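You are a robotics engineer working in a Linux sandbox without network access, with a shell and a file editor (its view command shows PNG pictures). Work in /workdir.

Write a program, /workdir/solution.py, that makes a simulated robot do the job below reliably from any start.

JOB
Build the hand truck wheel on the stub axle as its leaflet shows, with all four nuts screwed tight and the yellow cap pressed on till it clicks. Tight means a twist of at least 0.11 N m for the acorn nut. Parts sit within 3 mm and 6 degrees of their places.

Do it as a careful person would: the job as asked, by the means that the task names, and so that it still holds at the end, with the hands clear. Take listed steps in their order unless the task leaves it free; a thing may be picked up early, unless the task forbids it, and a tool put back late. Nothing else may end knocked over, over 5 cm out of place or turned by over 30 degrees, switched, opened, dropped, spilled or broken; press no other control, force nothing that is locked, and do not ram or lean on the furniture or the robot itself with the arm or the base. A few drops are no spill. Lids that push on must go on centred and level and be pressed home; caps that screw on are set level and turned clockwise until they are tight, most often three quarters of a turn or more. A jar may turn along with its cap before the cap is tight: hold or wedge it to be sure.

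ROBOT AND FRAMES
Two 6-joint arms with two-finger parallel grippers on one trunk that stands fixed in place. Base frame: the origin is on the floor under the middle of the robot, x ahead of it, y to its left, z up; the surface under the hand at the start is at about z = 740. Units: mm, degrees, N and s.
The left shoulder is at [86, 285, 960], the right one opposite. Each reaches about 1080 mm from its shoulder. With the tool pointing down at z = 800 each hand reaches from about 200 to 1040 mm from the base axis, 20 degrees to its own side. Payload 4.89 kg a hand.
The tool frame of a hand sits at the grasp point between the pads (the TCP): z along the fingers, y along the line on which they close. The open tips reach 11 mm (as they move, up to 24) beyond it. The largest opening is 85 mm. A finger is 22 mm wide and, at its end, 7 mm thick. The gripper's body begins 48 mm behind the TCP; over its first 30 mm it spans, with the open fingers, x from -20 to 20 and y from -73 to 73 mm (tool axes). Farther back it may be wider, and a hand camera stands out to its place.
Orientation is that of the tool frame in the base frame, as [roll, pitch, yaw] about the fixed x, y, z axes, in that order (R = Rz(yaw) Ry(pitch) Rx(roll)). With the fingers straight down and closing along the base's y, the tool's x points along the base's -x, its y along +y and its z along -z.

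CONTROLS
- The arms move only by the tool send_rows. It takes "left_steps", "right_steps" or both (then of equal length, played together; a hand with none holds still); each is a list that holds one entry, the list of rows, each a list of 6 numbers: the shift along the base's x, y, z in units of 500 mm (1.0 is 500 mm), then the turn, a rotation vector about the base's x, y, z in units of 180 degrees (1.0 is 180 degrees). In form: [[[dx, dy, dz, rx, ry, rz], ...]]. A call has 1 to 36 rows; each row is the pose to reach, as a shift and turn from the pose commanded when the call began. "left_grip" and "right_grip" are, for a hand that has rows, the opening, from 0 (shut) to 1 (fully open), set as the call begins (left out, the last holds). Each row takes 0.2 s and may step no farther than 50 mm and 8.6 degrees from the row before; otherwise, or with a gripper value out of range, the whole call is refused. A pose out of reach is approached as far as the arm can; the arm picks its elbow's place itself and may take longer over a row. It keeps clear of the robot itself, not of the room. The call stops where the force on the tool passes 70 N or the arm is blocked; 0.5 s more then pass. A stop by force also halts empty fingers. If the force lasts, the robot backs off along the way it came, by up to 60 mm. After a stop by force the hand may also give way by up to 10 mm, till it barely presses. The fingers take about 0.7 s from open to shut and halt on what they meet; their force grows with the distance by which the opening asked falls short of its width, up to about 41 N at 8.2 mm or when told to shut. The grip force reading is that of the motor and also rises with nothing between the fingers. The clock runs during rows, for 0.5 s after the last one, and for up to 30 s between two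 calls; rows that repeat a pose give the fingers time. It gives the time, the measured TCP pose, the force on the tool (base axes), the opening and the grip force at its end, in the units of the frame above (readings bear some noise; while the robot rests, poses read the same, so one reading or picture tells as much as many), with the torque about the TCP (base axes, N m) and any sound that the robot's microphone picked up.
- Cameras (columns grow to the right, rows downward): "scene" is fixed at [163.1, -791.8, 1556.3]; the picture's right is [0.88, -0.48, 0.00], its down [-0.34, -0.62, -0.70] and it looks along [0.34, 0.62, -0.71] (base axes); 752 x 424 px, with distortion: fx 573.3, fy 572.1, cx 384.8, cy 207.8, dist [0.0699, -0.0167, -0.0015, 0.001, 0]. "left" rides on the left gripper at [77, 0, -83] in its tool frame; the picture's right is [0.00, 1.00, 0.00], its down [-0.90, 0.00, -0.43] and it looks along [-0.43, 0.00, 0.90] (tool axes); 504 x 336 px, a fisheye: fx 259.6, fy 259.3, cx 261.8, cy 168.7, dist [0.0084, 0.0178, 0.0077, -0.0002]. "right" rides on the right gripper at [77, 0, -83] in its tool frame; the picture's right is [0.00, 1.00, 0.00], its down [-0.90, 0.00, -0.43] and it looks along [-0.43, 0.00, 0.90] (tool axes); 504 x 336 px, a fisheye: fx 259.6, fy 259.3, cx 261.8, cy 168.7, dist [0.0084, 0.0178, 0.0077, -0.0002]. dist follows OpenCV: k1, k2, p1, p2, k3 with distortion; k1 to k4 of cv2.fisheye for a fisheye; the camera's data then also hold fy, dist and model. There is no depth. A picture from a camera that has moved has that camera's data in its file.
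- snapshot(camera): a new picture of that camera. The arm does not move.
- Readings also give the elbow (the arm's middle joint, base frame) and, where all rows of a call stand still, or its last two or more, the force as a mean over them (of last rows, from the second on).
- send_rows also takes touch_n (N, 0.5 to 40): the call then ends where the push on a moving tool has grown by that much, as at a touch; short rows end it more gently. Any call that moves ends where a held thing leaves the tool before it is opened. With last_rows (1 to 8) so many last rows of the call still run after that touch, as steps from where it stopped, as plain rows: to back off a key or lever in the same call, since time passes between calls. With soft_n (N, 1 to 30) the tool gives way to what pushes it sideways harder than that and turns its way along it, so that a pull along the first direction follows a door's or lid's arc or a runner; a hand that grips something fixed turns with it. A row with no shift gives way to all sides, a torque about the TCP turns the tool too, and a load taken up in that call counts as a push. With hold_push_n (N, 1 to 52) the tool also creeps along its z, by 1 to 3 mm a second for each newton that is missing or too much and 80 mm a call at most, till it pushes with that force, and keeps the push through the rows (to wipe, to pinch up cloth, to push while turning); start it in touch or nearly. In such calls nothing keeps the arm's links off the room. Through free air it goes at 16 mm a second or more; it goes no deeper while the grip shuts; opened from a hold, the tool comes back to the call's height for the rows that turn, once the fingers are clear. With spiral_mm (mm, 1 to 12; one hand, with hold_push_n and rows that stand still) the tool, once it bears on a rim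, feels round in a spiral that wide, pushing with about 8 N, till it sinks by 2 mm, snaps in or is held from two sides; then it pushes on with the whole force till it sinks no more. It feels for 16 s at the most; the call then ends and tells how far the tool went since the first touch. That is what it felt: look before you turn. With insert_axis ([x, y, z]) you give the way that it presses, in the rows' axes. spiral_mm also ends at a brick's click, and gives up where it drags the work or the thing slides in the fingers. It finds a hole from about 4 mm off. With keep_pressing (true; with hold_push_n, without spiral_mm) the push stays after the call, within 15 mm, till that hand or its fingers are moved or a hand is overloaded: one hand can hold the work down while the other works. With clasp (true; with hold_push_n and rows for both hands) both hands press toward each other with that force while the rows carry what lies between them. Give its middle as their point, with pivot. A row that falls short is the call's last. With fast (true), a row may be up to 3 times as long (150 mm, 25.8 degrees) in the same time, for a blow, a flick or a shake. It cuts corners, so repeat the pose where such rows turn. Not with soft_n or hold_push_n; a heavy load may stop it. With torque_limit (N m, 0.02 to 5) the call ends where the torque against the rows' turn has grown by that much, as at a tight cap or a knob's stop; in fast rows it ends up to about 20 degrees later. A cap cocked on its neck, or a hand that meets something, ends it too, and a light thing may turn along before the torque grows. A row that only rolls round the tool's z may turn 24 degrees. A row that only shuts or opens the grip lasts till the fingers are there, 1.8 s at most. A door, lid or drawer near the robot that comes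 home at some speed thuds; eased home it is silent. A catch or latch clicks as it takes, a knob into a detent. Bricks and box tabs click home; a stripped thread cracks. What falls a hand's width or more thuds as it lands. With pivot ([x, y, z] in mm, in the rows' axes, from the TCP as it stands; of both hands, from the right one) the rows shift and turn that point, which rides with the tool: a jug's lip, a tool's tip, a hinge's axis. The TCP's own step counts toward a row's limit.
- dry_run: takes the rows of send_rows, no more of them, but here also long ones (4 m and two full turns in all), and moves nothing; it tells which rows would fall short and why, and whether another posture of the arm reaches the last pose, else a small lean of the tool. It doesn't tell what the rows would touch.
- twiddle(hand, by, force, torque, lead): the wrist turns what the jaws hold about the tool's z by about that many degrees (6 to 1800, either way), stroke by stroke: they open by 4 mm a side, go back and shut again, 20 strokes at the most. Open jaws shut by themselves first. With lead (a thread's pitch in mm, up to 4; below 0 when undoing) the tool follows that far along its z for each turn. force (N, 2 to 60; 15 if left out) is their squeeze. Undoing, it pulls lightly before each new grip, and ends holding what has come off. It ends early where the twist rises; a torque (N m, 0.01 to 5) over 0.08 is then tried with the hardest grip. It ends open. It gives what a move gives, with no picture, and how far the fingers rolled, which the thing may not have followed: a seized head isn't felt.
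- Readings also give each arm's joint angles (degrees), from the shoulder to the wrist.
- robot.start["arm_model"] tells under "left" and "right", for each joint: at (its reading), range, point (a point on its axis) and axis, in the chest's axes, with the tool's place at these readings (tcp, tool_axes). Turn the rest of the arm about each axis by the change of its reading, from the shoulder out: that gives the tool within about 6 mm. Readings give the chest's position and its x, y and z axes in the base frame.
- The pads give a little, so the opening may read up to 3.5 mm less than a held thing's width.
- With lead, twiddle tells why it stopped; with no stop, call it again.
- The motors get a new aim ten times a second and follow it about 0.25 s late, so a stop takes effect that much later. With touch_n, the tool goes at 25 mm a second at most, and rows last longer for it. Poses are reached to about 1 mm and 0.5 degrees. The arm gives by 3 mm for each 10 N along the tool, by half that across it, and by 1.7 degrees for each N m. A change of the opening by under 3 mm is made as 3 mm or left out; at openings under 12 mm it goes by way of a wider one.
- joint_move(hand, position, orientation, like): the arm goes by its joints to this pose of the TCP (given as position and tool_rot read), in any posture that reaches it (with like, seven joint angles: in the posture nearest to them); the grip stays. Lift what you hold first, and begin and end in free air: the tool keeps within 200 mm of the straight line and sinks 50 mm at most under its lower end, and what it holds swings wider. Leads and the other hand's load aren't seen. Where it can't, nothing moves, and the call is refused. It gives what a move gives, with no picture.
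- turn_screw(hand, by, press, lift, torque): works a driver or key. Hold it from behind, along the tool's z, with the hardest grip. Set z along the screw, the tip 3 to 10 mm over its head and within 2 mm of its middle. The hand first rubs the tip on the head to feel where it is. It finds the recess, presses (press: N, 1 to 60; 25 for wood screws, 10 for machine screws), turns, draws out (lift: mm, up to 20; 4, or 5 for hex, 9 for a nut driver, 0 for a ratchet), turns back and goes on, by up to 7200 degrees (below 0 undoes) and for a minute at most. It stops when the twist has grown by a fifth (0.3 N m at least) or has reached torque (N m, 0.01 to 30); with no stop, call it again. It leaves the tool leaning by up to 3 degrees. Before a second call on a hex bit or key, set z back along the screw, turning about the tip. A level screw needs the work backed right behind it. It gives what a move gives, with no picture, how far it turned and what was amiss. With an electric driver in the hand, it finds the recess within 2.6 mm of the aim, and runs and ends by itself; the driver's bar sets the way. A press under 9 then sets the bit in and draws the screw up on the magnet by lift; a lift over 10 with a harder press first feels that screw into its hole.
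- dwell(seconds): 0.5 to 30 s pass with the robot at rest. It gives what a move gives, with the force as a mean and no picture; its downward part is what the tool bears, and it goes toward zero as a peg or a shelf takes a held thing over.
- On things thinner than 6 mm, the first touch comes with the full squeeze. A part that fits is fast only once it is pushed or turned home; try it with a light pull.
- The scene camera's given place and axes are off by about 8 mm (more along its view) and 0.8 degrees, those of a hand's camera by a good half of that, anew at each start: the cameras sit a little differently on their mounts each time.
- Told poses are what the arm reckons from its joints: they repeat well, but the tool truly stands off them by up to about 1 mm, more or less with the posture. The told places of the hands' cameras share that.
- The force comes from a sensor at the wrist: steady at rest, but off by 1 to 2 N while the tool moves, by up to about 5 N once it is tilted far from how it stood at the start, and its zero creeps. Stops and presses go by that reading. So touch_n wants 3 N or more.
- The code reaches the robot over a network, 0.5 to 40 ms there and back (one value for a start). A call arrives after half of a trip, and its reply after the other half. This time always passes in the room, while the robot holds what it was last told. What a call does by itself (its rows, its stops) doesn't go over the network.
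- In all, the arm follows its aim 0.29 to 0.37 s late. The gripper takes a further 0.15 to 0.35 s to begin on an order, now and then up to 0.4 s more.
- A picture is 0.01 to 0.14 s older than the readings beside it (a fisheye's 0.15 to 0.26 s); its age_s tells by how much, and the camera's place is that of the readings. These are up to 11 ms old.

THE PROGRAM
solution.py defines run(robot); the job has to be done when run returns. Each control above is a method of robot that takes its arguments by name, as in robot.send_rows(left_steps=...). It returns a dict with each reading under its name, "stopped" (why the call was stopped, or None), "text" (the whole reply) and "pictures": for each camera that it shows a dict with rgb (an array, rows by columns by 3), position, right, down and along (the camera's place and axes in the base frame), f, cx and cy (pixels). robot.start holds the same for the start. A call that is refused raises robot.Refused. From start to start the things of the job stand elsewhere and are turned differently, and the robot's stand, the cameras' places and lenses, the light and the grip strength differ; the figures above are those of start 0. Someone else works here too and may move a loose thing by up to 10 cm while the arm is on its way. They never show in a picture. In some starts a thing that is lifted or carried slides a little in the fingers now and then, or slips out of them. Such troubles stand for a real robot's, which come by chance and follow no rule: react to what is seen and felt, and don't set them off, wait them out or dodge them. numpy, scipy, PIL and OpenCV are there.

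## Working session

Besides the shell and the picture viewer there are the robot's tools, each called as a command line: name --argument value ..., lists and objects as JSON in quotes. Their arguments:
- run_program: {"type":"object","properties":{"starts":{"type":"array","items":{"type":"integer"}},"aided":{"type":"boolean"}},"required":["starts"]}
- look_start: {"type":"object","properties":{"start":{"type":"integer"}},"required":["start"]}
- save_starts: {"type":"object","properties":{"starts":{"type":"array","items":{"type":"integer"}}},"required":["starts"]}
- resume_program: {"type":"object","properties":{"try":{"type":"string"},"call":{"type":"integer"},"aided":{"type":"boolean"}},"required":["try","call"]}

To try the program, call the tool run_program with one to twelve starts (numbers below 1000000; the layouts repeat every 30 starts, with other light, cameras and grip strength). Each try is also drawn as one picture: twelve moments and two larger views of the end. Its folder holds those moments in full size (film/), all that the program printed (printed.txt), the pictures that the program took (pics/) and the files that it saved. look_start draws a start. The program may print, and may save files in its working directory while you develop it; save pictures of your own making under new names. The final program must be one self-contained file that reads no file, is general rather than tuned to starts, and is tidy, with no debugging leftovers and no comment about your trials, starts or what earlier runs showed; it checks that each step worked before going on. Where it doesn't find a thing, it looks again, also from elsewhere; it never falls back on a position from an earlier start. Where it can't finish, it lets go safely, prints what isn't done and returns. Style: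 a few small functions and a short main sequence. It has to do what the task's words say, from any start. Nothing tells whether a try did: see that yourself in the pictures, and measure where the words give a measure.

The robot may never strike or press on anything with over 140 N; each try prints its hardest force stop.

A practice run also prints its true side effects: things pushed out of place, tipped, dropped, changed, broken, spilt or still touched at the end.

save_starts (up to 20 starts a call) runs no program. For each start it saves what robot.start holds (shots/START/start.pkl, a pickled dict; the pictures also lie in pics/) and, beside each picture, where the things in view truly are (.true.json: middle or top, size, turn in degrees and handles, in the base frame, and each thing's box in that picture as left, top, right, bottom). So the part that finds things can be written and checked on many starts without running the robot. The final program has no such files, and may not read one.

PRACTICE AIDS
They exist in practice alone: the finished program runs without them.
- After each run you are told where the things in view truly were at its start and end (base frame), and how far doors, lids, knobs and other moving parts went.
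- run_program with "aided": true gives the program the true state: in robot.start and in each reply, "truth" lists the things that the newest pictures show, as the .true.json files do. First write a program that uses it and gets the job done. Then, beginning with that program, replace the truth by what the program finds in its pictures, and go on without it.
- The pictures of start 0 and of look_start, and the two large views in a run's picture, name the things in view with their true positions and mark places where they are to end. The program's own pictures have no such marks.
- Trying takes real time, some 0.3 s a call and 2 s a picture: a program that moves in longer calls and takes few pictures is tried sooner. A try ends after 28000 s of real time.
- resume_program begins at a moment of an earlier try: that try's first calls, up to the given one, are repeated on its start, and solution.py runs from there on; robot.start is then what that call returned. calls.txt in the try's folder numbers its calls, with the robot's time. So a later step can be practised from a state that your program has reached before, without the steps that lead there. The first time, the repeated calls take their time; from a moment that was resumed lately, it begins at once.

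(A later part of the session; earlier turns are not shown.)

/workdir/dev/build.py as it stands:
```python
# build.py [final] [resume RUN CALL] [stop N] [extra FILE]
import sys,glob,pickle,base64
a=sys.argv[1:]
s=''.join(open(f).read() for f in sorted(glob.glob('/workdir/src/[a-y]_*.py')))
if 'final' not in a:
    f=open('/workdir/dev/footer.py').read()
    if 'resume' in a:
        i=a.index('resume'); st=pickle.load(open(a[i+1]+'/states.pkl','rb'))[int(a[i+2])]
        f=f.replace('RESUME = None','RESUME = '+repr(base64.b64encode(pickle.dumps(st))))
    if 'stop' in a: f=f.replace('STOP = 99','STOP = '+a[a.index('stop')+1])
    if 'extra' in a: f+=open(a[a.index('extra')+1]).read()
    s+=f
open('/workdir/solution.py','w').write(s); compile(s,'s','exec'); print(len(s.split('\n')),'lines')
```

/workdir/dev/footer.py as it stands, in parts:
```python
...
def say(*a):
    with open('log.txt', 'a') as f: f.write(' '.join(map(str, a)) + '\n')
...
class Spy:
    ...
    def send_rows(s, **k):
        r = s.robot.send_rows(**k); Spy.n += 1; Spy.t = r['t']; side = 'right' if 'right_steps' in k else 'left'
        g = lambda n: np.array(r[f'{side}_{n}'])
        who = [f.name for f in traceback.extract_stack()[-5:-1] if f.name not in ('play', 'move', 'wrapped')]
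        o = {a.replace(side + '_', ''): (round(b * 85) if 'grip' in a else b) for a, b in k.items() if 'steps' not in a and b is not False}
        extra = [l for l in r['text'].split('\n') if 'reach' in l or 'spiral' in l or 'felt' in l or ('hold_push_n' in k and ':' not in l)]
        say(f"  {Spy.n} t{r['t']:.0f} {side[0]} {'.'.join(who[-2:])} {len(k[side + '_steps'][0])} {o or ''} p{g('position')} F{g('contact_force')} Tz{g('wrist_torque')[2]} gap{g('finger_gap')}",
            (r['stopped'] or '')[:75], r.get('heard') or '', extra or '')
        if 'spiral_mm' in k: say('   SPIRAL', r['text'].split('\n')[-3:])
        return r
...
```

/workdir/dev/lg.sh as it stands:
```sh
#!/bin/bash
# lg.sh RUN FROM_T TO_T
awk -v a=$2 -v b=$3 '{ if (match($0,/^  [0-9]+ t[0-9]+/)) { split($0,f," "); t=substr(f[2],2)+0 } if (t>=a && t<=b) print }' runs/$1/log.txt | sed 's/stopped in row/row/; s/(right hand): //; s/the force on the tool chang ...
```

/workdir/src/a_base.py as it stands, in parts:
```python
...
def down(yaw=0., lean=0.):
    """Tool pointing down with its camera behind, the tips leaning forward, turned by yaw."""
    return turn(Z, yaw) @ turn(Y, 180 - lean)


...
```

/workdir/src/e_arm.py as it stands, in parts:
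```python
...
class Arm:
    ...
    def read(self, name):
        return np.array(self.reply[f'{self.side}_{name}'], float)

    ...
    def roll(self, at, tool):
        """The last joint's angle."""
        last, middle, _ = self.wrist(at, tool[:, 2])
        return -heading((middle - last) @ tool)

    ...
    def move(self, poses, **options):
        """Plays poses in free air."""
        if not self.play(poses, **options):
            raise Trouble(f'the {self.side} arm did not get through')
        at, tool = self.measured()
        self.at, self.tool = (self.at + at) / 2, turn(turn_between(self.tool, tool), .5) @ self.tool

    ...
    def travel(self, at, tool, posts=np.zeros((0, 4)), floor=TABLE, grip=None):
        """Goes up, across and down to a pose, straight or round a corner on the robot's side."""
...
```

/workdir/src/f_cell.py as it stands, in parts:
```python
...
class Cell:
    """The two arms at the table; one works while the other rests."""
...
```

View /workdir/runs/016_start40/film.png

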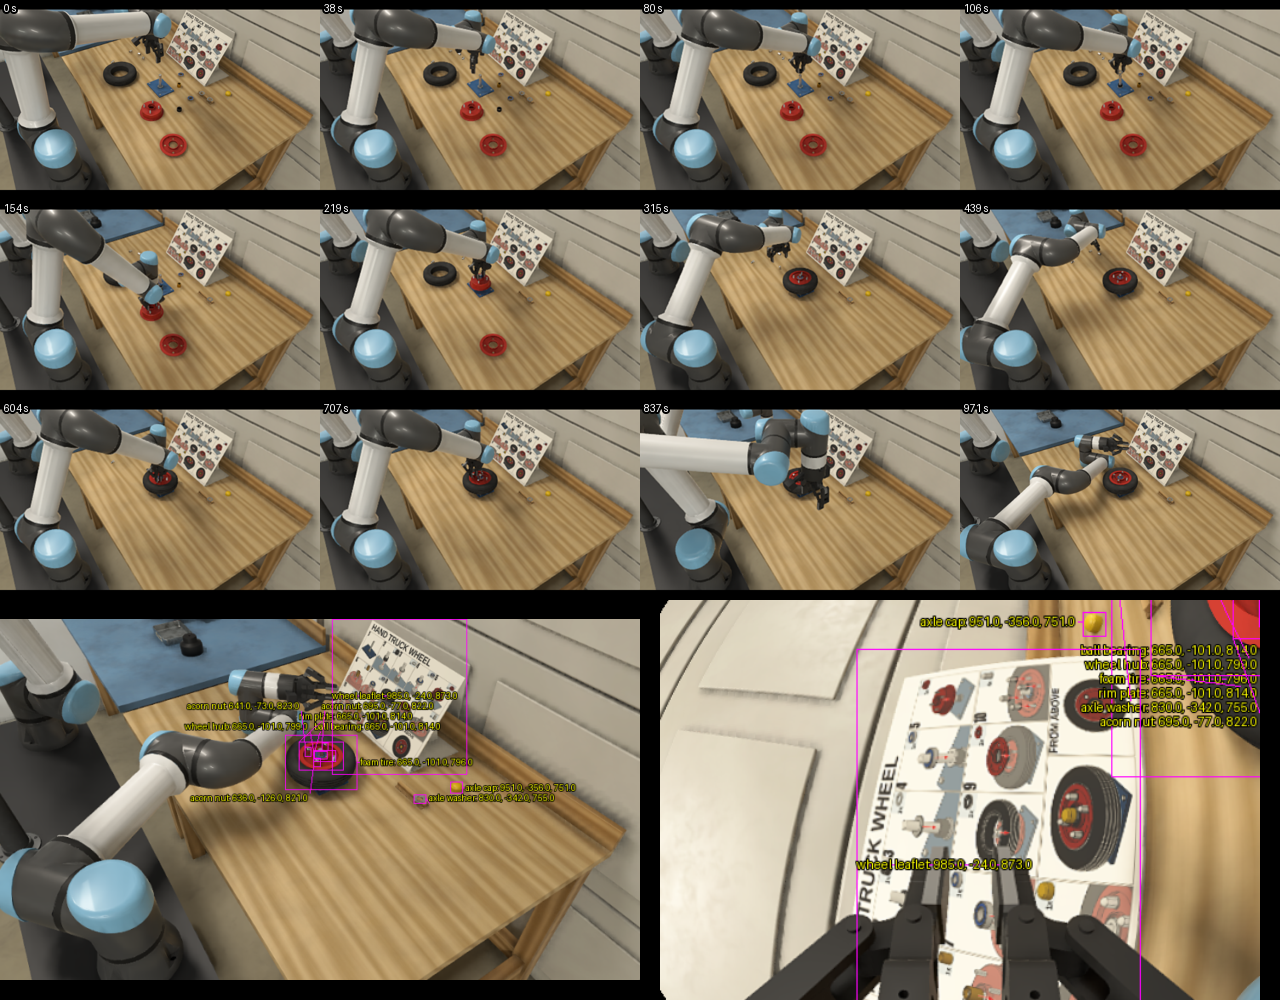

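```bash
cd /workdir; for r in 32 37 38 42; do echo == $r; grep -B3 'did not get through' runs/016_start$r/log.txt | grep -v -E 'EXAMINE|^--|!!!' | sed 's/right hand out of reach, approached as far as the arm can//' | cut -c1-260 | head -16; done
```

```text
== 32
TAKE bearing [ 957.29 -500.59  745.5 ] aside=False
  123 t208 r go.travel 2  p[ 936.8 -522.3  877.5] F[ 0.5  1.1 -0.5] Tz-0.02 gap84.8   
  124 t210 r go.travel 10 {'fast': True, 'grip': 54} p[ 951.9 -500.2  960.2] F[ 0.5  0.5 -0.1] Tz0.0 gap54.0   [': row 5 (row 5: joint 3 at its end (1 is at the shoulder); short by 6.0 mm and 4.0 degrees)']
== 37
  102 t172 r take.lower 7 {'touch_n': 6} p[ 478.1 -145.2  768. ] F[-0.2  0.   1.1] Tz0.03 gap32.0   
  103 t173 r take.grip 1 {'grip': 0} p[ 478.1 -145.2  768. ] F[-0.1 -0.3  1.1] Tz0.03 gap13.2   
  104 t178 r go.travel 21  p[ 405.9 -142.5  836. ] F[ 1.1  1.  -0.5] Tz0.15 gap13.2   [": row 17 (row 17: the arm would meet the robot's body; short by 5.0 mm and 4.0 degrees)"]
  426 t786 r take.lower 7 {'touch_n': 6} p[489.  206.8 768.3] F[-0.4  0.3  0.6] Tz0.05 gap32.4   
  427 t788 r take.grip 1 {'grip': 0} p[488.8 206.7 768.1] F[-0.6  0.6  0.3] Tz0.02 gap12.8   
  428 t792 r go.travel 20  p[465.9 210.2 807.3] F[1.5 0.4 0. ] Tz-0.12 gap12.8   [': row 17 (row 17: the arm would meet the other arm; short by 2.0 mm and 3.0 degrees)']
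== 38
==== mount (Step(kind='nut', seat=69.5, entry=85, ledge=0.0, stud=1),) call 403 t733 nut[292. 320.]0.97 cap[ 830. -432.]0.95 nut[672. 410.]0.90 nut[932. 528.]0.72 nut[778. -86.]0.39 collar[626. -40.]0.39 washer[ 726. -248.]0.88 collar[ 748. -228.]0.32 collar[4
  404 t736 r go.travel 13 {'fast': True, 'grip': 85} p[286.4 289.6 825.9] F[ 0.2 -1.  -0.2] Tz0.06 gap85.1   [': row 11 (row 11: the arm would meet the other arm; short by 18.0 mm and 2.0 degrees)']
  405 t737 r go.travel 5 {'fast': True, 'grip': 85} p[286.5 289.6 825.9] F[ 0.3 -1.  -0.1] Tz0.07 gap85.1   [': row 3 (row 3: the arm would meet the other arm; short by 18.0 mm and 2.0 degrees)']
  406 t739 r go.travel 10 {'fast': True, 'grip': 85} p[294.5 294.7 824.1] F[ 0.  -1.   0.1] Tz0.01 gap85.1   [': row 5 (row 5: the arm would meet the other arm; short by 4.0 mm and 15.0 degrees)']
  407 t740 r go.travel 8 {'fast': True, 'grip': 85} p[294.3 294.8 824.2] F[ 0.4 -0.9  0.2] Tz0.01 gap85.1   [': row 3 (row 3: the arm would meet the other arm; short by 4.0 mm and 16.0 degrees)']
  413 t750 r take.lower 7 {'touch_n': 6} p[299.5 312.1 768.1] F[ 0.  -1.   0.4] Tz-0.09 gap31.9   
  414 t752 r take.grip 1 {'grip': 0} p[299.5 312.  768. ] F[-0.2 -0.8  0.4] Tz-0.08 gap13.2   
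  415 t755 r go.travel 20  p[339.5 311.3 815. ] F[-0.7 -0.8 -0.1] Tz0.06 gap13.2   [': row 11 (row 11: the arm would meet the other arm; short by 6.0 mm and 8.0 degrees)']
  416 t756 r go.travel 12  p[339.8 311.2 815.2] F[-0.5 -1.  -0.2] Tz0.06 gap13.2   [': row 3 (row 3: the arm would meet the other arm; short by 3.0 mm and 6.0 degrees)']
  417 t757 r go.travel 14  p[339.8 311.2 815.2] F[-0.5 -0.7 -0.2] Tz0.05 gap13.2   [': row 3 (row 3: the arm would meet the other arm; short by 4.0 mm and 7.0 degrees)']
  418 t759 r go.travel 14  p[339.8 311.2 815.1] F[-0.5 -1.  -0.3] Tz0.05 gap13.2   [': row 3 (row 3: the arm would meet the other arm; short by 2.0 mm and 7.0 degrees)']
  519 t952 r take.lower 7 {'touch_n': 6} p[383.3 316.  767.8] F[ 0.1 -0.9  0.1] Tz-0.05 gap31.9   
  520 t954 r take.grip 1 {'grip': 0} p[383.3 316.  767.8] F[ 0.2 -0.4  0.2] Tz-0.02 gap13.2   
  521 t957 r go.travel 20  p[371.6 300.5 815.5] F[ 0.3 -0.7  0.1] Tz0.08 gap13.2   [': row 12 (row 12: the arm would meet the other arm; short by 3.0 mm and 8.0 degrees)']
  522 t958 r go.travel 11  p[371.6 300.4 815.1] F[ 0.5 -0.8  0.1] Tz0.08 gap13.2   [': row 3 (row 3: the arm would meet the other arm; short by 3.0 mm and 6.0 degrees)']
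  523 t960 r go.travel 11  p[371.6 300.4 815.1] F[ 0.6 -1.  -0.1] Tz0.09 gap13.2   [': row 3 (row 3: the arm would meet the other arm; short by 3.0 mm and 6.0 degrees)']
== 42
 FIT recognise #502 moved [-0.5  0.2  0. ] turned [-0.    0.   -0.86] len 446 sharp 1.54 nut c[328.83 280.68 747.5 ] tilt 90.0 yaw 27.8 dir -62 | err [-0.17  0.68  0.5 ] true tilt 90 yaw -151.0
TAKE nut [328.83 280.68 747.5 ] aside=False
  503 t888 r go.travel 17 {'fast': True, 'grip': 32} p[324.5 289.1 803.8] F[-0.9  0.2  0.6] Tz0.08 gap31.9   [': row 15 (row 15: the arm would meet the other arm; short by 4.0 mm and 19.0 degrees)']
 FIT recognise #507 moved [0.17 0.33 0.  ] turned [0.   0.   1.22] len 435 sharp 1.30 nut c[329.88 279.28 747.5 ] tilt 90.0 yaw 25.7 dir -64 | err [ 0.88 -0.72  0.5 ] true tilt 90 yaw -151.0
TAKE nut [329.88 279.28 747.5 ] aside=False
  508 t896 r go.travel 8 {'fast': True, 'grip': 32} p[325.7 287.8 799.1] F[-0.3  0.5  0.4] Tz0.04 gap31.5   [': row 8 (row 8: the arm would meet the other arm; short by 7.0 mm and 2.0 degrees)']
 FIT recognise #513 moved [0.07 0.31 0.  ] turned [-0.    0.    0.73] len 435 sharp 1.39 nut c[329.93 279.34 747.5 ] tilt 90.0 yaw 25.9 dir -64 | err [ 0.93 -0.66  0.5 ] true tilt 90 yaw -151.0
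TAKE nut [329.93 279.34 747.5 ] aside=False
  514 t904 r go.travel 8 {'fast': True, 'grip': 24} p[325.9 288.1 800.2] F[-0.7  0.   0.6] Tz0.07 gap24.3   [': row 8 (row 8: the arm would meet the other arm; short by 7.0 mm and 3.0 degrees)']
 FIT recognise #519 moved [ 0.02 -0.17  0.  ] turned [-0.   -0.   -0.49] len 434 sharp 1.41 nut c[329.83 279.22 747.5 ] tilt 90.0 yaw 26.8 dir -63 | err [ 0.83 -0.78  0.5 ] true tilt 90 yaw -151.0
TAKE nut [329.83 279.22 747.5 ] aside=False
  520 t912 r go.travel 8 {'fast': True, 'grip': 32} p[325.4 287.1 799.6] F[-0.3  0.1  0.4] Tz0.05 gap31.5   [': row 6 (row 6: the arm would meet the other arm; short by 2.0 mm and 5.0 degrees)']
 FIT recognise #524 moved [0.35 0.26 0.  ] turned [ 0.   -0.    0.66] len 451 sharp 1.46 nut c[329.58 280.   747.5 ] tilt 90.0 yaw 27.4 dir -63 | err [ 0.58 -0.    0.5 ] true tilt 90 yaw -151.0
TAKE nut [329.58 280.   747.5 ] aside=False
  525 t920 r go.travel 8 {'fast': True, 'grip': 32} p[325.3 288.6 801.5] F[-0.1  0.   0.7] Tz0.03 gap32.5   [': row 6 (row 6: the arm would meet the other arm; short by 2.0 mm and 6.0 degrees)']
 FIT recognise #529 moved [-0.33  0.03  0.  ] turned [0.   0.   1.47] len 479 sharp 1.38 nut c[328.86 280.03 747.5 ] tilt 90.0 yaw 27.1 dir -63 | err [-0.14  0.03  0.5 ] true tilt 90 yaw -151.0
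```

```bash
cd /workdir; python3 - <<'E'
f=open('dev/footer.py').read()
f=f.replace("""gap{g('finger_gap')}",""","""gap{g('finger_gap')} q{np.delete(g('joint angles'), 2).round().astype(int).tolist()}",""")
open('dev/footer.py','w').write(f)
E
cat > dev/x_flip.py <<'E'

def _run(robot):
    cell = Cell(robot); arm = cell.right
    cell.left.travel(cell.left.rest, down())
    def tryit(f):
        try: f()
        except Trouble as e: say('TROUBLE', e, arm.reply['text'])
    for dz in (120,):
        for yaw in (0, 135, 180):
            tryit(lambda: arm.travel(np.array([600., 150, 1000]), down(90), grip=13))
            tryit(lambda: arm.travel(np.array([588.1, 183.9, 761.9 + dz]), down(150, -65), grip=13))
            tryit(lambda: arm.move([(arm.at + 38.5 * Z, arm.tool)], grip=27))
            say('roll', arm.roll(arm.at, arm.tool), arm.roll(np.array([605., 174, 821 + dz]), down(yaw)))
            if abs(arm.roll(np.array([605., 174, 821 + dz]), down(yaw))) < 168:
                tryit(lambda: arm.travel(np.array([605., 174, 821 + dz]), down(yaw), grip=85))
    say(robot.robot.dry_run(right_steps=[[[0, 0, -.1, 0, 0, 0], [-.6, .4, -.1, 0, 0, .5]]]))
E
python3 dev/build.py extra dev/x_flip.py
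```

```text
1216 lines
```

run_program --starts '[31]' --aided true

```text
start 31: the program ran to its end; ended at 28 s after 16 calls; force stops 4, the hardest at 210 N; side effects: none; picture: runs/017_start31/film.png
truly, at the start (base frame, mm): axle collar middle [442.0, -138.0, 748.0], turned -161.0 degrees; axle washer middle [775.0, -225.0, 755.0], turned -89.0 degrees; ball bearing middle [735.0, -91.0, 745.0], turned 113.0 degrees; wheel hub middle [408.0, -273.0, 766.0], turned -84.0 degrees; spacer sleeve middle [536.0, -77.0, 752.0], turned 79.0 degrees; ball bearing middle [710.0, -403.0, 745.0], turned 110.0 degrees; foam tire middle [473.0, 216.0, 766.0], turned 127.0 degrees; rim plate middle [629.0, -521.0, 746.0], turned -161.0 degrees; axle washer middle [780.0, -292.0, 755.0], turned -90.0 degrees; acorn nut middle [676.0, 230.0, 747.0], turned 22.0 degrees; acorn nut middle [755.0, 62.0, 747.0], turned 119.0 degrees; acorn nut middle [704.0, 287.0, 747.0], turned 159.0 degrees; acorn nut middle [704.0, 25.0, 747.0], turned 121.0 degrees; axle cap middle [723.0, -201.0, 751.0], turned -157.0 degrees
truly, at the end (base frame, mm): axle collar middle [442.0, -138.0, 748.0], turned -161.0 degrees; axle washer middle [775.0, -225.0, 755.0], turned -89.0 degrees; ball bearing middle [735.0, -91.0, 745.0], turned 113.0 degrees; wheel hub middle [408.0, -273.0, 766.0], turned -84.0 degrees; spacer sleeve middle [536.0, -77.0, 752.0], turned 79.0 degrees; ball bearing middle [710.0, -403.0, 745.0], turned 110.0 degrees; foam tire middle [483.0, 220.0, 766.0], turned 133.0 degrees; rim plate middle [629.0, -521.0, 746.0], turned -161.0 degrees; axle washer middle [780.0, -292.0, 755.0], turned -90.0 degrees; acorn nut middle [676.0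, 230.0, 747.0], turned 22.0 degrees; acorn nut middle [755.0, 62.0, 747.0], turned 119.0 degrees; acorn nut middle [704.0, 287.0, 747.0], turned 159.0 degrees; acorn nut middle [704.0, 25.0, 747.0], turned 121.0 degrees; axle cap middle [723.0, -201.0, 751.0], turned -157.0 degrees; wheel leaflet middle [936.0, -44.0, 873.0], turned -92.0 degrees
```

```bash
cd /workdir; cut -c1-1500 runs/017_start31/log.txt | head -120
```

```text
  1 t3 l _run.travel 11 {'fast': True} p[ 449.5  520.3 1099.8] F[ 0.7 -0.4  0.4] Tz-0.01 gap85.2 q[-34, -15, 110, 94, 90, -34]   
  2 t7 r <lambda>.travel 14 {'fast': True, 'grip': 13} p[599.9 149.8 999.8] F[-0.3 -0.6  0.4] Tz-0.03 gap13.2 q[37, 42, 53, 95, 90, -53]   
  3 t10 r <lambda>.travel 10 {'fast': True, 'grip': 13} p[587.8 183.6 881.9] F[ 1.2 -0.7 -2. ] Tz0.0 gap13.2 q[55, 57, 67, 135, 154, -101]   
  4 t12 r tryit.<lambda> 1 {'grip': 27} p[588.2 183.6 920.9] F[ 1.4 -1.5 -2.9] Tz0.06 gap27.2 q[55, 54, 67, 132, 154, -102]   
roll -101.61603453660904 37.89499157427406
  5 t15 r <lambda>.travel 13 {'fast': True, 'grip': 85} p[604.9 174.1 941.2] F[-0.7  0.   0.3] Tz-0.02 gap85.2 q[38, 47, 53, 100, 90, 38]   
  6 t16 r <lambda>.travel 1  p[604.7 174.4 952.8] F[-0.1 -0.2 -0.7] Tz-0.04 gap85.2 q[38, 46, 52, 99, 90, 38]   
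  7 t18 r <lambda>.travel 9 {'fast': True, 'grip': 13} p[599.7 150.1 999.7] F[-0.3 -0.2  0. ] Tz-0.01 gap13.2 q[37, 42, 53, 95, 90, -53]   
  8 t21 r <lambda>.travel 10 {'fast': True, 'grip': 13} p[588.1 183.7 882.1] F[ 1.2 -1.9 -2.5] Tz0.12 gap13.2 q[55, 58, 67, 136, 155, -102]   
  9 t22 r tryit.<lambda> 1 {'grip': 27} p[588.5 183.8 920.1] F[ 0.9 -1.7 -2.9] Tz0.13 gap27.2 q[55, 54, 67, 132, 155, -102]   
roll -101.95900790480287 -97.10500842572594
  10 t23 r <lambda>.travel 1  p[588.3 183.7 925.2] F[ 0.7 -1.6 -2.7] Tz0.12 gap27.2 q[55, 54, 67, 132, 155, -102]   
  11 t25 r <lambda>.travel 8 {'fast': True, 'grip': 85} p[643.4 187.3 888.1] F[ 54.7   7.4 -36.1] Tz0.53 gap26.0 q[53, 68, 57, 154, 162, -103] stopped in row 1 (right hand): the force on the tool passed its limit at 21  
TROUBLE the right arm did not get through t: 25.1
left_position: [446.5, 517.1, 1103.1]
left_tool_rot: [179.7, 0.4, -179.9]
left_contact_force: [-2.2, -2.1, 1.6]
left_wrist_torque: [0.19, -0.16, -0.02]
left_finger_gap: 85.2
left_grip_force: 0.1
left_joint angles: [-33.7, -15.4, 0.0, 109.4, 94.3, 90.0, -33.6]
left_elbow: [-30.0, 351.9, 1369.9]
right_position: [643.4, 187.3, 888.1]
right_tool_rot: [-131.4, -66.8, -79.5]
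right_contact_force: [54.7, 7.4, -36.1]
right_wrist_torque: [0.67, -3.41, 0.53]
right_finger_gap: 26.0
right_grip_force: 0.1
right_joint angles: [52.7, 67.7, 0.0, 56.6, 153.7, 162.5, -102.9]
right_elbow: [293.0, -103.0, 1121.2]
right joints allow a turn about the tool's z of: [140.0, -70.0]
chest position: [-2.8, -1.8, 960.0]
chest axes: [[1.0, 0.0, 0.0033], [0.0, 1.0, 0.0021], [-0.0033, -0.0021, 1.0]]
stops so far: 1, the hardest at 210 N
stopped in row 1 (right hand): the force on the tool passed its limit at 210 N (the readings are from after the stop); the commanded pose is now the measured one
  12 t26 r <lambda>.travel 1  p[722.4 178.6 876.3] F[ 74.   20.8 -30.4] Tz-1.4 gap17.6 q[49, 79, 36, 150, 166, -101] stopped in row 1 (right hand): the force on the tool passed its limit at 19  
TROUBLE the right arm did not get through t: 25.9
left_position: [449.1, 518.3, 1101.1]
left_tool_rot: [179.8, 0.2, -179.8]
left_contact_force: [-0.8, -1.7, 0.3]
left_wrist_torque: [0.19, -0.05, -0.01]
left_finger_gap: 85.2
left_grip_force: 0.0
left_joint angles: [-33.8, -15.4, 0.0, 109.5, 94.2, 90.0, -33.7]
left_elbow: [-30.1, 351.0, 1370.0]
right_position: [722.4, 178.6, 876.3]
right_tool_rot: [-117.2, -63.3, -98.5]
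right_contact_force: [74.0, 20.8, -30.4]
right_wrist_torque: [0.35, -3.53, -1.4]
right_finger_gap: 17.6
right_grip_force: 0.1
right_joint angles: [48.6, 79.4, 0.0, 36.1, 149.8, 165.6, -101.2]
right_elbow: [331.1, -102.0, 1038.0]
right joints allow a turn about the tool's z of: [150.0, -70.0]
the right forearm leant on something, up to 75 N
chest position: [-0.4, -1.3, 960.1]
chest axes: [[1.0, 0.0, 0.0006], [0.0, 1.0, 0.0016], [-0.0006, -0.0016, 1.0]]
stops so far: 2, the hardest at 210 N
stopped in row 1 (right hand): the force on the tool passed its limit at 198 N (the readings are from after the stop); the commanded pose is now the measured one
  13 t26 r <lambda>.travel 7 {'fast': True, 'grip': 13} p[729.6 178.  878.6] F[24.3 -5.4 -9.9] Tz0.49 gap12.0 q[48, 86, 26, 154, 169, -105] stopped in row 1 (right hand): the force on the tool passed its limit at 11  
TROUBLE the right arm did not get through t: 26.5
left_position: [448.9, 518.6, 1102.4]
left_tool_rot: [179.8, 0.3, -179.9]
left_contact_force: [0.6, -0.2, 0.3]
left_wrist_torque: [0.02, 0.09, -0.01]
left_finger_gap: 85.2
left_grip_force: 0.1
left_joint angles: [-33.8, -15.6, 0.0, 109.3, 94.1, 90.0, -33.6]
left_elbow: [-31.0, 350.9, 1369.1]
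right_position: [729.6, 178.0, 878.6]
right_tool_rot: [-106.4, -60.9, -109.9]
right_contact_force: [24.3, -5.4, -9.9]
right_wrist_torque: [-0.42, -1.43, 0.49]
right_finger_gap: 12.0
right_grip_force: 0.1
right_joint angles: [48.4, 85.8, 0.0, 26.2, 154.2, 169.3, -104.7]
right_elbow: [336.1, -98.1, 991.2]
right joints allow a turn about the tool's z of: [0.0, 0.0]
the right forearm leant on something, up to 170 N
chest position: [-0.3, -0.1, 960.0]
chest axes: [[1.0, 0.0, 0.0001], [0.0, 1.0, 0.0003], [-0.0001, -0.0003, 1.0]]
hardest press of base, trunk or arm so far: 92 N
stops so far: 3, the hardest at 210 N
stopped in row 1 (right hand): the force on the tool passed its limit at 110 N (the readings are from after the stop); the commanded pose is now the measured one
  14 t27 r tryit.<lambda> 1 {'grip': 27} p[750.6 169.5 875.5] F[ 56.7 -33.2  35.8] Tz3.23 gap17.6 q[47, 89, 19, 152, 168, -107] stopped in row 1 (right hand): the arm was blocked (forearm on something ou  
TROUBLE the right arm did not get through t: 27.1
left_position: [449.2, 519.3, 1102.1]
left_tool_rot: [179.8, 0.2, -179.9]
left_contact_force: [0.7, -0.7, -0.1]
left_wrist_torque: [0.05, 0.1, 0.0]
left_finger_gap: 85.2
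left_grip_force: 0.1
left_joint angles: [-33.8, -15.6, 0.0, 109.3, 94.1, 90.0, -33.7]
left_elbow: [-31.0, 350.9, 1369.1]
right_position: [750.6, 169.5, 875.5]
right_tool_rot: [-107.4, -61.4, -109.6]
right_contact_force: [56.7, -33.2, 35.8]
right_wrist_torque: [-1.9, 2.19, 3.23]
right_finger_gap: 17.6
right_grip_force: 0.0
right_joint angles: [47.0, 89.2, 0.0, 19.3, 152.5, 168.5, -107.0]
right_elbow: [345.0, -104.0, 965.9]
right joints allow a turn about the tool's z of: [10.0, -70.0]
the right forearm leant on something, up to 40 N
chest position: [0.0, 0.1, 960.0]
chest axes: [[1.0, 0.0001, -0.0002], [-0.0001, 1.0, 0.0], [0.0002, 0.0, 1.0]]
hardest press of base, trunk or arm so far: 92 N
stops so far: 4, the hardest at 210 N
stopped in row 1 (right hand): the arm was blocked (forearm on something outside); the commanded pose is now the measured one
roll -107.01356929267394 -142.10500842572594
  15 t28 r <lambda>.travel 1  p[764.5 160.3 879.8] F[ 51.6 -35.1  34.1] Tz3.28 gap19.6 q[46, 91, 16, 153, 168, -110] stopped in row 1 (right hand): the force on the tool passed its limit at 99  
TROUBLE the right arm did not get through t: 27.7
left_position: [449.2, 518.8, 1102.6]
left_tool_rot: [179.8, 0.3, -179.9]
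left_contact_force: [-0.1, 0.1, -0.5]
left_wrist_torque: [-0.08, 0.01, 0.0]
left_finger_gap: 85.2
left_grip_force: 0.1
left_joint angles: [-33.8, -15.6, 0.0, 109.3, 94.1, 90.0, -33.6]
left_elbow: [-31.0, 350.9, 1369.1]
```

```bash
cd /workdir; tail -3 runs/017_start31/log.txt | cut -c1-1500; for r in 32 33 34 38 39 40 41 42; do echo == $r; grep -B7 -E 'fingers (missed|met)' runs/016_start$r/log.txt | grep -E 'TAKE|grip.: 0|FIT|met' | sed 's/ FIT recognise.*sharp/ /; s/take.grip 1 {.grip.: 0}//; s/F\[.*\] Tz[-0-9.]*//' | cut -c1-170 | paste - - - | cut -c1-260| awk 'NR<=2 || NR%4==0'; done
```

```text
stops so far: 5, the hardest at 210 N
stopped in row 1 (right hand): the force on the tool passed its limit at 99 N (the readings are from after the stop); the commanded pose is now the measured one
{'stopped': None, 'text': 'every row is in reach', 'every row is in reach': '', 'truth': [{'name': 'axle collar', 'centre': [442.0, -138.0, 748.0], 'size': [26.0, 26.0, 16.0], 'yaw': -161.0, 'tilt': 0, 'foot_top_z': [740.0, 756.0]}, {'name': 'axle washer', 'centre': [775.0, -225.0, 755.0], 'size': [32.0, 32.0, 3.0], 'yaw': -89.0, 'tilt': 0, 'foot_top_z': [754.0, 757.0]}, {'name': 'ball bearing', 'centre': [735.0, -91.0, 745.0], 'size': [35.0, 35.0, 11.0], 'yaw': 113.0, 'tilt': 0, 'foot_top_z': [740.0, 751.0]}, {'name': 'wheel hub', 'centre': [408.0, -273.0, 766.0], 'size': [124.0, 124.0, 53.0], 'yaw': -84.0, 'tilt': 0, 'foot_top_z': [740.0, 793.0]}, {'name': 'spacer sleeve', 'centre': [536.0, -77.0, 752.0], 'size': [23.0, 23.0, 24.0], 'yaw': 79.0, 'tilt': 0, 'foot_top_z': [740.0, 764.0]}, {'name': 'ball bearing', 'centre': [710.0, -403.0, 745.0], 'size': [35.0, 35.0, 11.0], 'yaw': 110.0, 'tilt': 0, 'foot_top_z': [740.0, 751.0]}, {'name': 'foam tire', 'centre': [483.0, 220.0, 766.0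], 'size': [200.0, 200.0, 52.0], 'yaw': 133.0, 'tilt': 0, 'foot_top_z': [740.0, 792.0]}, {'name': 'rim plate', 'centre': [629.0, -521.0, 746.0], 'size': [124.0, 124.0, 12.0], 'yaw': -161.0, 'tilt': 0, 'foot_top_z': [740.0, 752.0]}, {'name': 'axle washer', 'centre': [780.0, -292.0, 755.0], 'size': [32.0, 32.0, 3.0], 'yaw': -90.0, 'tilt': 0, 'foot_top_z': [754.0, 757.0]}, {'name': 'acorn nut', 'centre': [676.0, 230.0, 747.0], 'size': [17.0, 15.0, 23.0], 'yaw': 22.0, 'tilt': 90, 'foot_top_z': [740.0, 75
== 32
  1.40 nut c[780.11 106.55 747.5 ] tilt 90.0 yaw 63.5 dir 153 | err [ 1.11 -1.45 -0.5 ] true tilt 90 yaw -115.0	TAKE nut [780.11 106.55 747.5 ] aside=False	  460 t853 r  p[780.  106.5 765.4]  gap17.2   
  1.39 nut c[781.56 106.41 747.5 ] tilt 90.0 yaw 64.4 dir 154 | err [ 2.56 -1.59 -0.5 ] true tilt 90 yaw -114.0	TAKE nut [781.56 106.41 747.5 ] aside=False	  469 t869 r  p[781.5 106.8 765.9]  gap17.2   
  1.30 nut c[782.59 107.84 747.5 ] tilt 90.0 yaw 66.3 dir 156 | err [ 2.59 -1.16 -0.5 ] true tilt 90 yaw -113.0	TAKE nut [782.59 107.84 747.5 ] aside=False	  487 t896 r  p[782.7 108.  765.6]  gap17.2   
== 33
TAKE washer [ 730.42 -393.2   756.6 ] aside=False	  536 t964 r  p[ 727.9 -393.   782.6]  gap7.2   	
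== 34
  1.43 nut c[680.44 -94.23 747.5 ] tilt 90.0 yaw 53.6 dir -36 | err [0.44 0.77 0.5 ] true tilt 90 yaw -126.0	TAKE nut [680.44 -94.23 747.5 ] aside=True	  93 t161 r  p[680.5 -94.  765.3]  gap17.3   
  1.42 nut c[680.42 -93.21 747.5 ] tilt 90.0 yaw 54.3 dir -36 | err [0.42 0.79 0.5 ] true tilt 90 yaw -124.0	TAKE nut [680.42 -93.21 747.5 ] aside=True	  102 t176 r  p[680.4 -93.3 765.6]  gap17.3   
  1.51 nut c[680.39 -92.41 747.5 ] tilt 90.0 yaw 56.5 dir -33 | err [0.39 0.59 0.5 ] true tilt 90 yaw -123.0	TAKE nut [680.39 -92.41 747.5 ] aside=True	  120 t203 r  p[680.4 -92.1 765.4]  gap17.3   
  1.30 nut c[681.67 -90.   747.5 ] tilt 90.0 yaw 59.3 dir -31 | err [0.67 0.   0.5 ] true tilt 90 yaw -116.0	TAKE nut [681.67 -90.   747.5 ] aside=True	  157 t264 r  p[682.1 -89.8 765.6]  gap17.3   
  1.43 nut c[704.71 121.53 747.5 ] tilt 90.0 yaw -111.7 dir 158 | err [-0.29  0.53  0.5 ] true tilt 90 yaw 68.0	TAKE nut [704.71 121.53 747.5 ] aside=False	  388 t690 r  p[705.3 121.3 765.6]  gap17.3   
== 38
  1.41 nut c[463.06  99.48 747.5 ] tilt 90.0 yaw 169.0 dir -101 | err [-0.94  0.48  0.5 ] true tilt 90 yaw 170.0	TAKE nut [463.06  99.48 747.5 ] aside=True	  95 t154 r  p[463.   99.9 765.7]  gap17.1   
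  1.47 nut c[462.13  99.75 747.5 ] tilt 90.0 yaw 168.7 dir -101 | err [-0.87 -0.25  0.5 ] true tilt 90 yaw 168.0	TAKE nut [462.13  99.75 747.5 ] aside=True	  104 t168 r  p[462.3  99.9 765.2]  gap17.1   
  1.62 nut c[461.26 100.07 747.5 ] tilt 90.0 yaw -12.5 dir -103 | err [-0.74  0.07  0.5 ] true tilt 90 yaw 166.0	TAKE nut [461.26 100.07 747.5 ] aside=True	  122 t196 r  p[460.8 100.5 765.6]  gap17.1   
  1.55 nut c[361.92 286.38 747.5 ] tilt 90.0 yaw -64.0 dir 26 | err [-2.08  0.38  0.5 ] true tilt 98 yaw 24.0	TAKE nut [361.92 286.38 747.5 ] aside=False	  547 t1000 r  p[352.1 282.1 773.4]  gap7.6   
== 39
  1.74 collar c[ 778.15 -506.52  748.  ] tilt 0.0 yaw -0.7 dir -180 | err [1.15 1.48 0.  ] true tilt 0 yaw 104.0	TAKE collar [ 778.15 -506.52  748.  ] aside=False	  46 t75 r  p[ 778.4 -506.5  768.6]  gap0.0   
== 40
  1.33 nut c[695.29 328.21 747.5 ] tilt 90.0 yaw 98.9 dir -171 | err [-0.71  0.21  0.5 ] true tilt 90 yaw 97.0	TAKE nut [695.29 328.21 747.5 ] aside=False	  418 t792 l  p[695.  328.2 765.5]  gap17.2   
  1.29 nut c[696.31 327.71 747.5 ] tilt 90.0 yaw -84.2 dir -174 | err [ 0.31 -1.29  0.5 ] true tilt 90 yaw 96.0	TAKE nut [696.31 327.71 747.5 ] aside=False	  427 t806 l  p[696.4 327.7 765.7]  gap17.2   
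  1.35 nut c[696.57 327.01 747.5 ] tilt 90.0 yaw 96.4 dir -174 | err [ 0.57 -0.99  0.5 ] true tilt 90 yaw 97.0	TAKE nut [696.57 327.01 747.5 ] aside=False	  445 t832 l  p[696.5 326.9 765.5]  gap17.2   
  1.36 nut c[696.58 326.48 747.5 ] tilt 90.0 yaw 98.8 dir -171 | err [-0.42 -0.52  0.5 ] true tilt 90 yaw 99.0	TAKE nut [696.58 326.48 747.5 ] aside=False	  481 t886 l  p[696.4 326.6 765.9]  gap17.2   
== 41
  1.46 nut c[722.45 246.99 747.5 ] tilt 90.0 yaw 139.8 dir -130 | err [-0.55 -0.01  0.5 ] true tilt 90 yaw 141.0	TAKE nut [722.45 246.99 747.5 ] aside=False	  325 t593 r  p[720.  244.  767.7]  gap17.2   
== 42
  1.40 nut c[768.58 109.2  747.5 ] tilt 90.0 yaw 14.7 dir 105 | err [0.58 1.2  0.5 ] true tilt 90 yaw 13.0	TAKE nut [768.58 109.2  747.5 ] aside=False	  278 t481 r  p[768.9 109.3 765.6]  gap17.3   
  1.47 nut c[768.93 108.5  747.5 ] tilt 90.0 yaw 11.1 dir 101 | err [-0.07  0.5   0.5 ] true tilt 90 yaw 10.0	TAKE nut [768.93 108.5  747.5 ] aside=False	  287 t495 r  p[768.7 107.7 766. ]  gap17.3   
  1.40 nut c[770.83 107.95 747.5 ] tilt 90.0 yaw 6.9 dir 97 | err [ 0.83 -0.05  0.5 ] true tilt 90 yaw 6.0	TAKE nut [770.83 107.95 747.5 ] aside=False	  305 t526 r  p[770.5 108.3 765.2]  gap17.3   
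```

```bash
cd /workdir; grep -E 'FIT|!!!' runs/016_start36/log.txt | sed 's/np.float64//g; s/array//g'; echo; grep -h 'FIT calibrate' runs/016_start*/log.txt | sed 's/np.float64//g; s/array//g' | cut -c1-200; dev/lg.sh 016_start33 950 966
```

```text
 FIT calibrate #28 moved [-0.49  4.68  0.  ] turned [ 0.    0.   -0.78] len 4290 sharp 1.20 (([ 614.51, -166.32,  740.  ]), (-0.8), ([ -2.78,  -2.27, -13.31,  -0.26,   1.  ,   0.36]))
 FIT calibrate #39 moved [1.57 1.16 0.  ] turned [0.   0.   0.04] len 4423 sharp 1.17 (([ 616.08, -165.16,  740.  ]), (0.0), ([-0.83, -5.2 , -4.09,  0.3 ,  0.1 ,  0.12]))
!!! the stub axle does not show clearly
 FIT calibrate #66 moved [0.48 0.63 0.  ] turned [ 0.    0.   -0.65] len 4397 sharp 1.18 (([ 614.48, -166.37,  740.  ]), (-0.6), ([ -2.04,  -3.28, -12.69,  -0.36,   0.87,   0.25]))
!!! the stub axle does not show clearly
 FIT calibrate #93 moved [0.52 1.04 0.  ] turned [ 0.    0.   -0.61] len 4385 sharp 1.18 (([ 614.52, -165.96,  740.  ]), (-0.6), ([ -2.32,  -3.52, -13.26,  -0.43,   0.89,   0.34]))
!!! the stub axle does not show clearly
!!! Not done: collar, washer, bearing, hub, sleeve, bearing, tire, rim, nut, nut, nut, nut, washer, cap

 FIT calibrate #28 moved [ 7.47 -3.31  0.  ] turned [0.   0.   0.31] len 4359 sharp 1.87 (([565.47, -99.31, 740.  ]), (0.3), ([-1.02,  4.94, -1.26, -0.06, -0.25, -0.03]))
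 FIT calibrate #39 moved [ 0.29 -0.32  0.  ] turned [ 0.    0.   -0.06] len 4505 sharp 1.81 (([565.76, -99.62, 740.  ]), (-0.1), ([-2.13, -1.69,  5.85, -0.27, -0.47, -0.21]))
 FIT calibrate #27 moved [0.89 2.13 0.  ] turned [0.   0.   0.03] len 4403 sharp 1.81 (([614.89, -50.87, 740.  ]), (0.0), ([ 2.48,  2.25, -4.3 ,  0.18, -0.2 , -0.17]))
 FIT calibrate #38 moved [-0.14  0.39  0.  ] turned [0.   0.   0.22] len 4293 sharp 1.80 (([614.74, -50.48, 740.  ]), (0.2), ([ -1.53,  -2.74, -13.66,  -0.14,   0.11,   0.18]))
 FIT calibrate #29 moved [-0.01  5.41  0.  ] turned [ 0.    0.   -0.49] len 5461 sharp 1.96 (([ 715.99, -201.59,  740.  ]), (-0.5), ([ 0.63, -2.18,  2.91, -0.06,  0.44,  0.09]))
 FIT calibrate #41 moved [-0.24  0.98  0.  ] turned [0.   0.   0.06] len 4072 sharp 1.90 (([ 715.75, -200.6 ,  740.  ]), (0.1), ([ 3.53,  5.41, -5.38, -0.19,  0.25, -0.46]))
 FIT calibrate #27 moved [-6.35  2.2   0.  ] turned [ 0.    0.   -0.25] len 4605 sharp 1.71 (([ 565.65, -150.8 ,  740.  ]), (-0.3), ([ 0.44, -3.81,  5.25,  0.54,  0.25,  0.02]))
 FIT calibrate #38 moved [-0.81  0.41  0.  ] turned [ 0.   0.  -0.3] len 4492 sharp 1.81 (([ 564.84, -150.38,  740.  ]), (-0.3), ([ 2.32, -6.2 , -1.06, -0.28,  0.11, -0.09]))
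 FIT calibrate #29 moved [ 4.92 -0.18  0.  ] turned [0.   0.   0.17] len 5073 sharp 1.86 (([ 614.92, -199.18,  740.  ]), (0.2), ([-0.04,  2.92, -1.34, -0.23,  0.13,  0.06]))
 FIT calibrate #40 moved [ 0.46 -0.45  0.  ] turned [0.  0.  0.3] len 4480 sharp 1.91 (([ 615.38, -199.63,  740.  ]), (0.3), ([ 1.07,  2.26, -1.17,  0.36, -0.16, -0.02]))
 FIT calibrate #28 moved [-0.49  4.68  0.  ] turned [ 0.    0.   -0.78] len 4290 sharp 1.20 (([ 614.51, -166.32,  740.  ]), (-0.8), ([ -2.78,  -2.27, -13.31,  -0.26,   1.  ,   0.36]))
 FIT calibrate #39 moved [1.57 1.16 0.  ] turned [0.   0.   0.04] len 4423 sharp 1.17 (([ 616.08, -165.16,  740.  ]), (0.0), ([-0.83, -5.2 , -4.09,  0.3 ,  0.1 ,  0.12]))
 FIT calibrate #66 moved [0.48 0.63 0.  ] turned [ 0.    0.   -0.65] len 4397 sharp 1.18 (([ 614.48, -166.37,  740.  ]), (-0.6), ([ -2.04,  -3.28, -12.69,  -0.36,   0.87,   0.25]))
 FIT calibrate #93 moved [0.52 1.04 0.  ] turned [ 0.    0.   -0.61] len 4385 sharp 1.18 (([ 614.52, -165.96,  740.  ]), (-0.6), ([ -2.32,  -3.52, -13.26,  -0.43,   0.89,   0.34]))
 FIT calibrate #27 moved [-0.22 -0.56  0.  ] turned [0.   0.   0.22] len 4391 sharp 2.04 (([ 615.78, -149.56,  740.  ]), (0.2), ([-1.  ,  0.88,  0.22,  0.28, -0.01,  0.1 ]))
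 FIT calibrate #38 moved [0.43 0.13 0.  ] turned [0.   0.   0.07] len 4353 sharp 2.14 (([ 616.21, -149.42,  740.  ]), (0.1), ([ 2.5 ,  4.18, -7.96, -0.14,  0.44,  0.13]))
 FIT calibrate #27 moved [-3.85  7.17  0.  ] turned [ 0.    0.   -0.26] len 4339 sharp 2.02 (([564.15,   0.17, 740.  ]), (-0.3), ([ 2.52, -0.13, -8.67,  0.24,  0.1 , -0.07]))
 FIT calibrate #40 moved [ 0.27 -0.15  0.  ] turned [0.  0.  0.1] len 4982 sharp 1.96 (([564.42,   0.02, 740.  ]), (0.1), ([ -1.23,   1.53, -11.01,  -0.17,   0.07,   0.  ]))
 FIT calibrate #27 moved [3.48 2.53 0.  ] turned [0.   0.   0.43] len 4620 sharp 2.02 (([715.48, -98.47, 740.  ]), (0.4), ([ 2.08,  0.7 ,  6.75, -0.15,  0.25,  0.16]))
 FIT calibrate #38 moved [ 0.1  -0.67  0.  ] turned [ 0.    0.   -0.08] len 4459 sharp 2.03 (([715.57, -99.14, 740.  ]), (-0.1), ([2.46, 1.21, 3.46, 0.19, 0.23, 0.  ]))
 FIT calibrate #28 moved [0.33 0.32 0.  ] turned [0.   0.   0.11] len 4463 sharp 1.92 (([ 665.33, -100.68,  740.  ]), (0.1), ([ 0.98, -4.37, -6.3 , -0.31, -0.1 , -0.09]))
 FIT calibrate #39 moved [-0.62 -0.69  0.  ] turned [0. 0. 0.] len 4339 sharp 1.87 (([ 664.71, -101.37,  740.  ]), (0.0), ([ 1.51,  3.01, -3.39, -0.02,  0.09, -0.01]))
 FIT calibrate #28 moved [ 2.83 -2.73  0.  ] turned [0.   0.   0.03] len 4433 sharp 1.98 (([ 614.83, -150.73,  740.  ]), (0.0), ([ 0.29,  1.79, -2.9 ,  0.11, -0.32, -0.14]))
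 FIT calibrate #39 moved [-0.28  1.03  0.  ] turned [0.   0.   0.16] len 4327 sharp 1.88 (([ 614.54, -149.7 ,  740.  ]), (0.2), ([ 1.66,  2.  , -4.03, -0.54,  0.19,  0.11]))
 FIT calibrate #27 moved [-4.2  -4.84  0.  ] turned [0.   0.   0.08] len 4533 sharp 1.99 (([ 565.8 , -199.84,  740.  ]), (0.1), ([-3.42, -3.82,  1.18,  0.12, -0.09,  0.16]))
 FIT calibrate #38 moved [-0.04 -0.91  0.  ] turned [0.   0.   0.14] len 4391 sharp 1.97 (([ 565.76, -200.75,  740.  ]), (0.1), ([-3.  ,  3.13, -0.86, -0.32,  0.01,  0.15]))
  526 t950 r mount.grip 1 {'grip': 22} p[ 590.6 -178.6  844.5] F[-0.3 -0.5 -0.2] Tz0.01 gap22.0   
  527 t951 r go.travel 1  p[ 591.9 -177.3  864.1] F[-0.7 -0.5 -0.5] Tz-0.02 gap22.0   
  528 t953 r go.travel 6 {'fast': True, 'grip': 85} p[ 592.3 -177.7  882.4] F[-0.4 -0.2 -0.3] Tz0.0 gap84.8   
 FIT is_seated #529 moved [-0.74 -0.44 -0.7 ] turned [-0.33 -1.07  0.02] len 217 sharp 1.38 nut c[ 591.26 -177.66  820.3 ] tilt 1.1 yaw 0.0 dir -17 | err [ 1.26  0.34 -0.7 ] true tilt 0 yaw 
==== mount (Step(kind='washer', seat=79, entry=98, ledge=79, stud=None),) call 529 t953 cap[ 356. -176.]1.00 collar[198. 275.]0.31 washer[ 734. -397.]0.93 collar[ 738. -315.]0.20 collar[ 714
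EXAMINE washer [ 734.4  -396.87  751.  ] 0.93
  530 t956 r go.travel 10 {'fast': True, 'grip': 85} p[ 734.1 -397.5  827.8] F[ 0.  -0.4 -0.1] Tz0.01 gap84.8   
  532 t958 r look_at.spin 4  p[ 734.2 -397.6  827.9] F[-0.8 -0.7  0.1] Tz0.0 gap84.8   
 MEASURE #533 merit 21.9 sharp 1.71 washer c[ 730.42 -393.2   756.6 ] tilt 0.0 yaw 0.0 dir -180 | err [ 0.42 -1.2   1.6 ] true tilt 0 yaw -90.0
 MEASURE #533 merit 11.3 sharp 1.08 nut c[ 728.51 -394.42  746.85] tilt 93.0 yaw -65.2 dir 15 | err [ 138.51 -216.42  -74.15] true tilt 0 yaw -141.0
TAKE washer [ 730.42 -393.2   756.6 ] aside=False
  534 t961 r go.travel 5 {'fast': True, 'grip': 51} p[ 730.6 -393.   801.9] F[-0.1 -0.7  0.3] Tz0.01 gap50.8   
  535 t963 r take.lower 7 {'touch_n': 6} p[ 730.9 -393.1  777.5] F[-0.5 -0.6  0.1] Tz0.0 gap50.8   
  536 t964 r take.grip 1 {'grip': 0} p[ 727.9 -393.   782.6] F[-9.3 -0.6 13.2] Tz-0.01 gap7.2   
  537 t966 r take.grip 1 {'grip': 51} p[ 728.  -392.8  782. ] F[-0.4 -0.6  0.2] Tz0.0 gap51.2   
!!! the fingers missed the washer
EXAMINE washer [ 730.42 -393.2   756.6 ] 1.00
```

```bash
cd /workdir; dev/lg.sh 016_start39 215 272 250 | grep -v 'go.travel'; dev/lg.sh 016_start30 200 300 250| grep -v 'go.travel'
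```

```text
  133 t215 r mount.aim 1  p[713.7 -99.4 884.3] F[0.6 0.1 0. ] Tz0.0 gap22.8   
  134 t219 r slip_on.lower 14 {'touch_n': 7} p[714.2 -99.1 843.9] F[ 0.4 -0.1  1.6] Tz0.01 gap22.8 row 14 TOUCH  
  135 t220 r mount.grip 1 {'grip': 32} p[714.2 -99.2 843.9] F[ 0.8 -0.2  1. ] Tz0.02 gap31.5   
 FIT is_seated #138 moved [0.54 0.02 1.5 ] turned [-0.32  0.58 -0.  ] len 284 sharp 1.40 sleeve c[716.14 -98.39 797.5 ] tilt 0.7 yaw 0.3 dir -151 | err [1.14 1.61 1.5 ] true tilt 0 yaw 109.0
 FIT find_wheel #138 moved [0.57 0.87 0.  ] turned [ 0.    0.   -0.08] len 352 sharp 2.32 (([716.04, -97.6 , 773.  ]), (0.2), ([715.0, -99.0, 799.0], 0.0))
==== mount (Step(kind='bearing', seat=68, entry=98, ledge=79, stud=None),) call 138 t223 nut[531.   1.]1.00 rim[ 591. -544.]0.95 tire[763. 206.]0.93 cap[1015. -386.]0.93 nut[887. 344.]0.91 nut[841. 386.]0.81 washer[ 469. -326.]0.38 collar[ 889. -316.
!!! no bearing found
!!! no bearing found
  111 t200 r mount.aim 1  p[565.8 -99.1 884.7] F[ 0.2 -1.1 -1.2] Tz0.01 gap22.8   
  112 t203 r slip_on.lower 15 {'touch_n': 7} p[565.3 -98.5 843.3] F[-0.2 -0.1  1.5] Tz0.03 gap22.8   
  113 t205 r mount.grip 1 {'grip': 32} p[565.7 -98.4 842.8] F[ 0.8 -0.3  2.5] Tz0.01 gap31.6   
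 FIT is_seated #116 moved [-0.1   0.38 -0.3 ] turned [-1.69 -0.36 -0.  ] len 268 sharp 1.48 sleeve c[565.29 -98.57 795.7 ] tilt 1.7 yaw -0.4 dir -78 | err [ 0.29  1.43 -0.3 ] true tilt 0 yaw 83.0
 FIT find_wheel #116 moved [ 0.48 -0.13  0.  ] turned [0.   0.   0.12] len 331 sharp 2.10 (([565.95, -99.43, 773.  ]), (-0.3), ([565.0, -100.0, 799.0], 89.0))
==== mount (Step(kind='bearing', seat=68, entry=98, ledge=79, stud=None),) call 116 t208 tire[659. 143.]0.88 rim[ 435. -299.]0.87 cap[ 595. -381.]0.98 nut[533. 345.]0.94 nut[647. 427.]0.94 nut[361. 113.]0.93 nut[775. 325.]0.91 nut[ 921. -635.]0.73 co
!!! no bearing found
!!! no bearing found
!!! no bearing found
EXAMINE bearing [ 875.47 -419.31  751.  ] 0.49
  161 t286 r look_at.spin 4  p[ 876.  -418.8  828.6] F[ 0.3 -0.5 -1.4] Tz0.01 gap85.2   
 MEASURE #162 merit 35.6 sharp 1.91 bearing c[ 874.79 -420.31  746.55] tilt 0.0 yaw 1.7 dir -180 | err [-0.21  0.69  1.55] true tilt 0 yaw 177.0
 FIT recognise #162 moved [0.42 0.06 0.  ] turned [ 0.   0.  -0.1] len 1497 sharp 1.90 bearing c[ 875.21 -420.25  745.5 ] tilt 0.0 yaw 1.6 dir -180 | err [0.21 0.75 0.5 ] true tilt 0 yaw 177.0
TAKE bearing [ 875.21 -420.25  745.5 ] aside=False
  165 t292 r take.lower 7 {'touch_n': 6} p[ 874.7 -420.1  766.7] F[ 0.5 -0.5 -1.2] Tz0.03 gap54.0   
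  166 t294 r take.grip 1 {'grip': 0} p[ 874.7 -420.2  766.8] F[ 1.1 -0.5 -0.5] Tz0.04 gap34.1   
 FIT aim #168 moved [0.97 0.53 0.27] turned [-0.15 -1.27 -0.  ] len 882 sharp 2.10 bearing c[566.11 -99.11 859.07] tilt 1.2 yaw -0.0 dir -2 | err [1.11 0.89 0.07] true tilt 0 yaw 135.0
  169 t300 r mount.aim 1  p[ 564.7 -100.1  879.8] F[ 0.5 -0.7 -2. ] Tz0.03 gap33.1   
```

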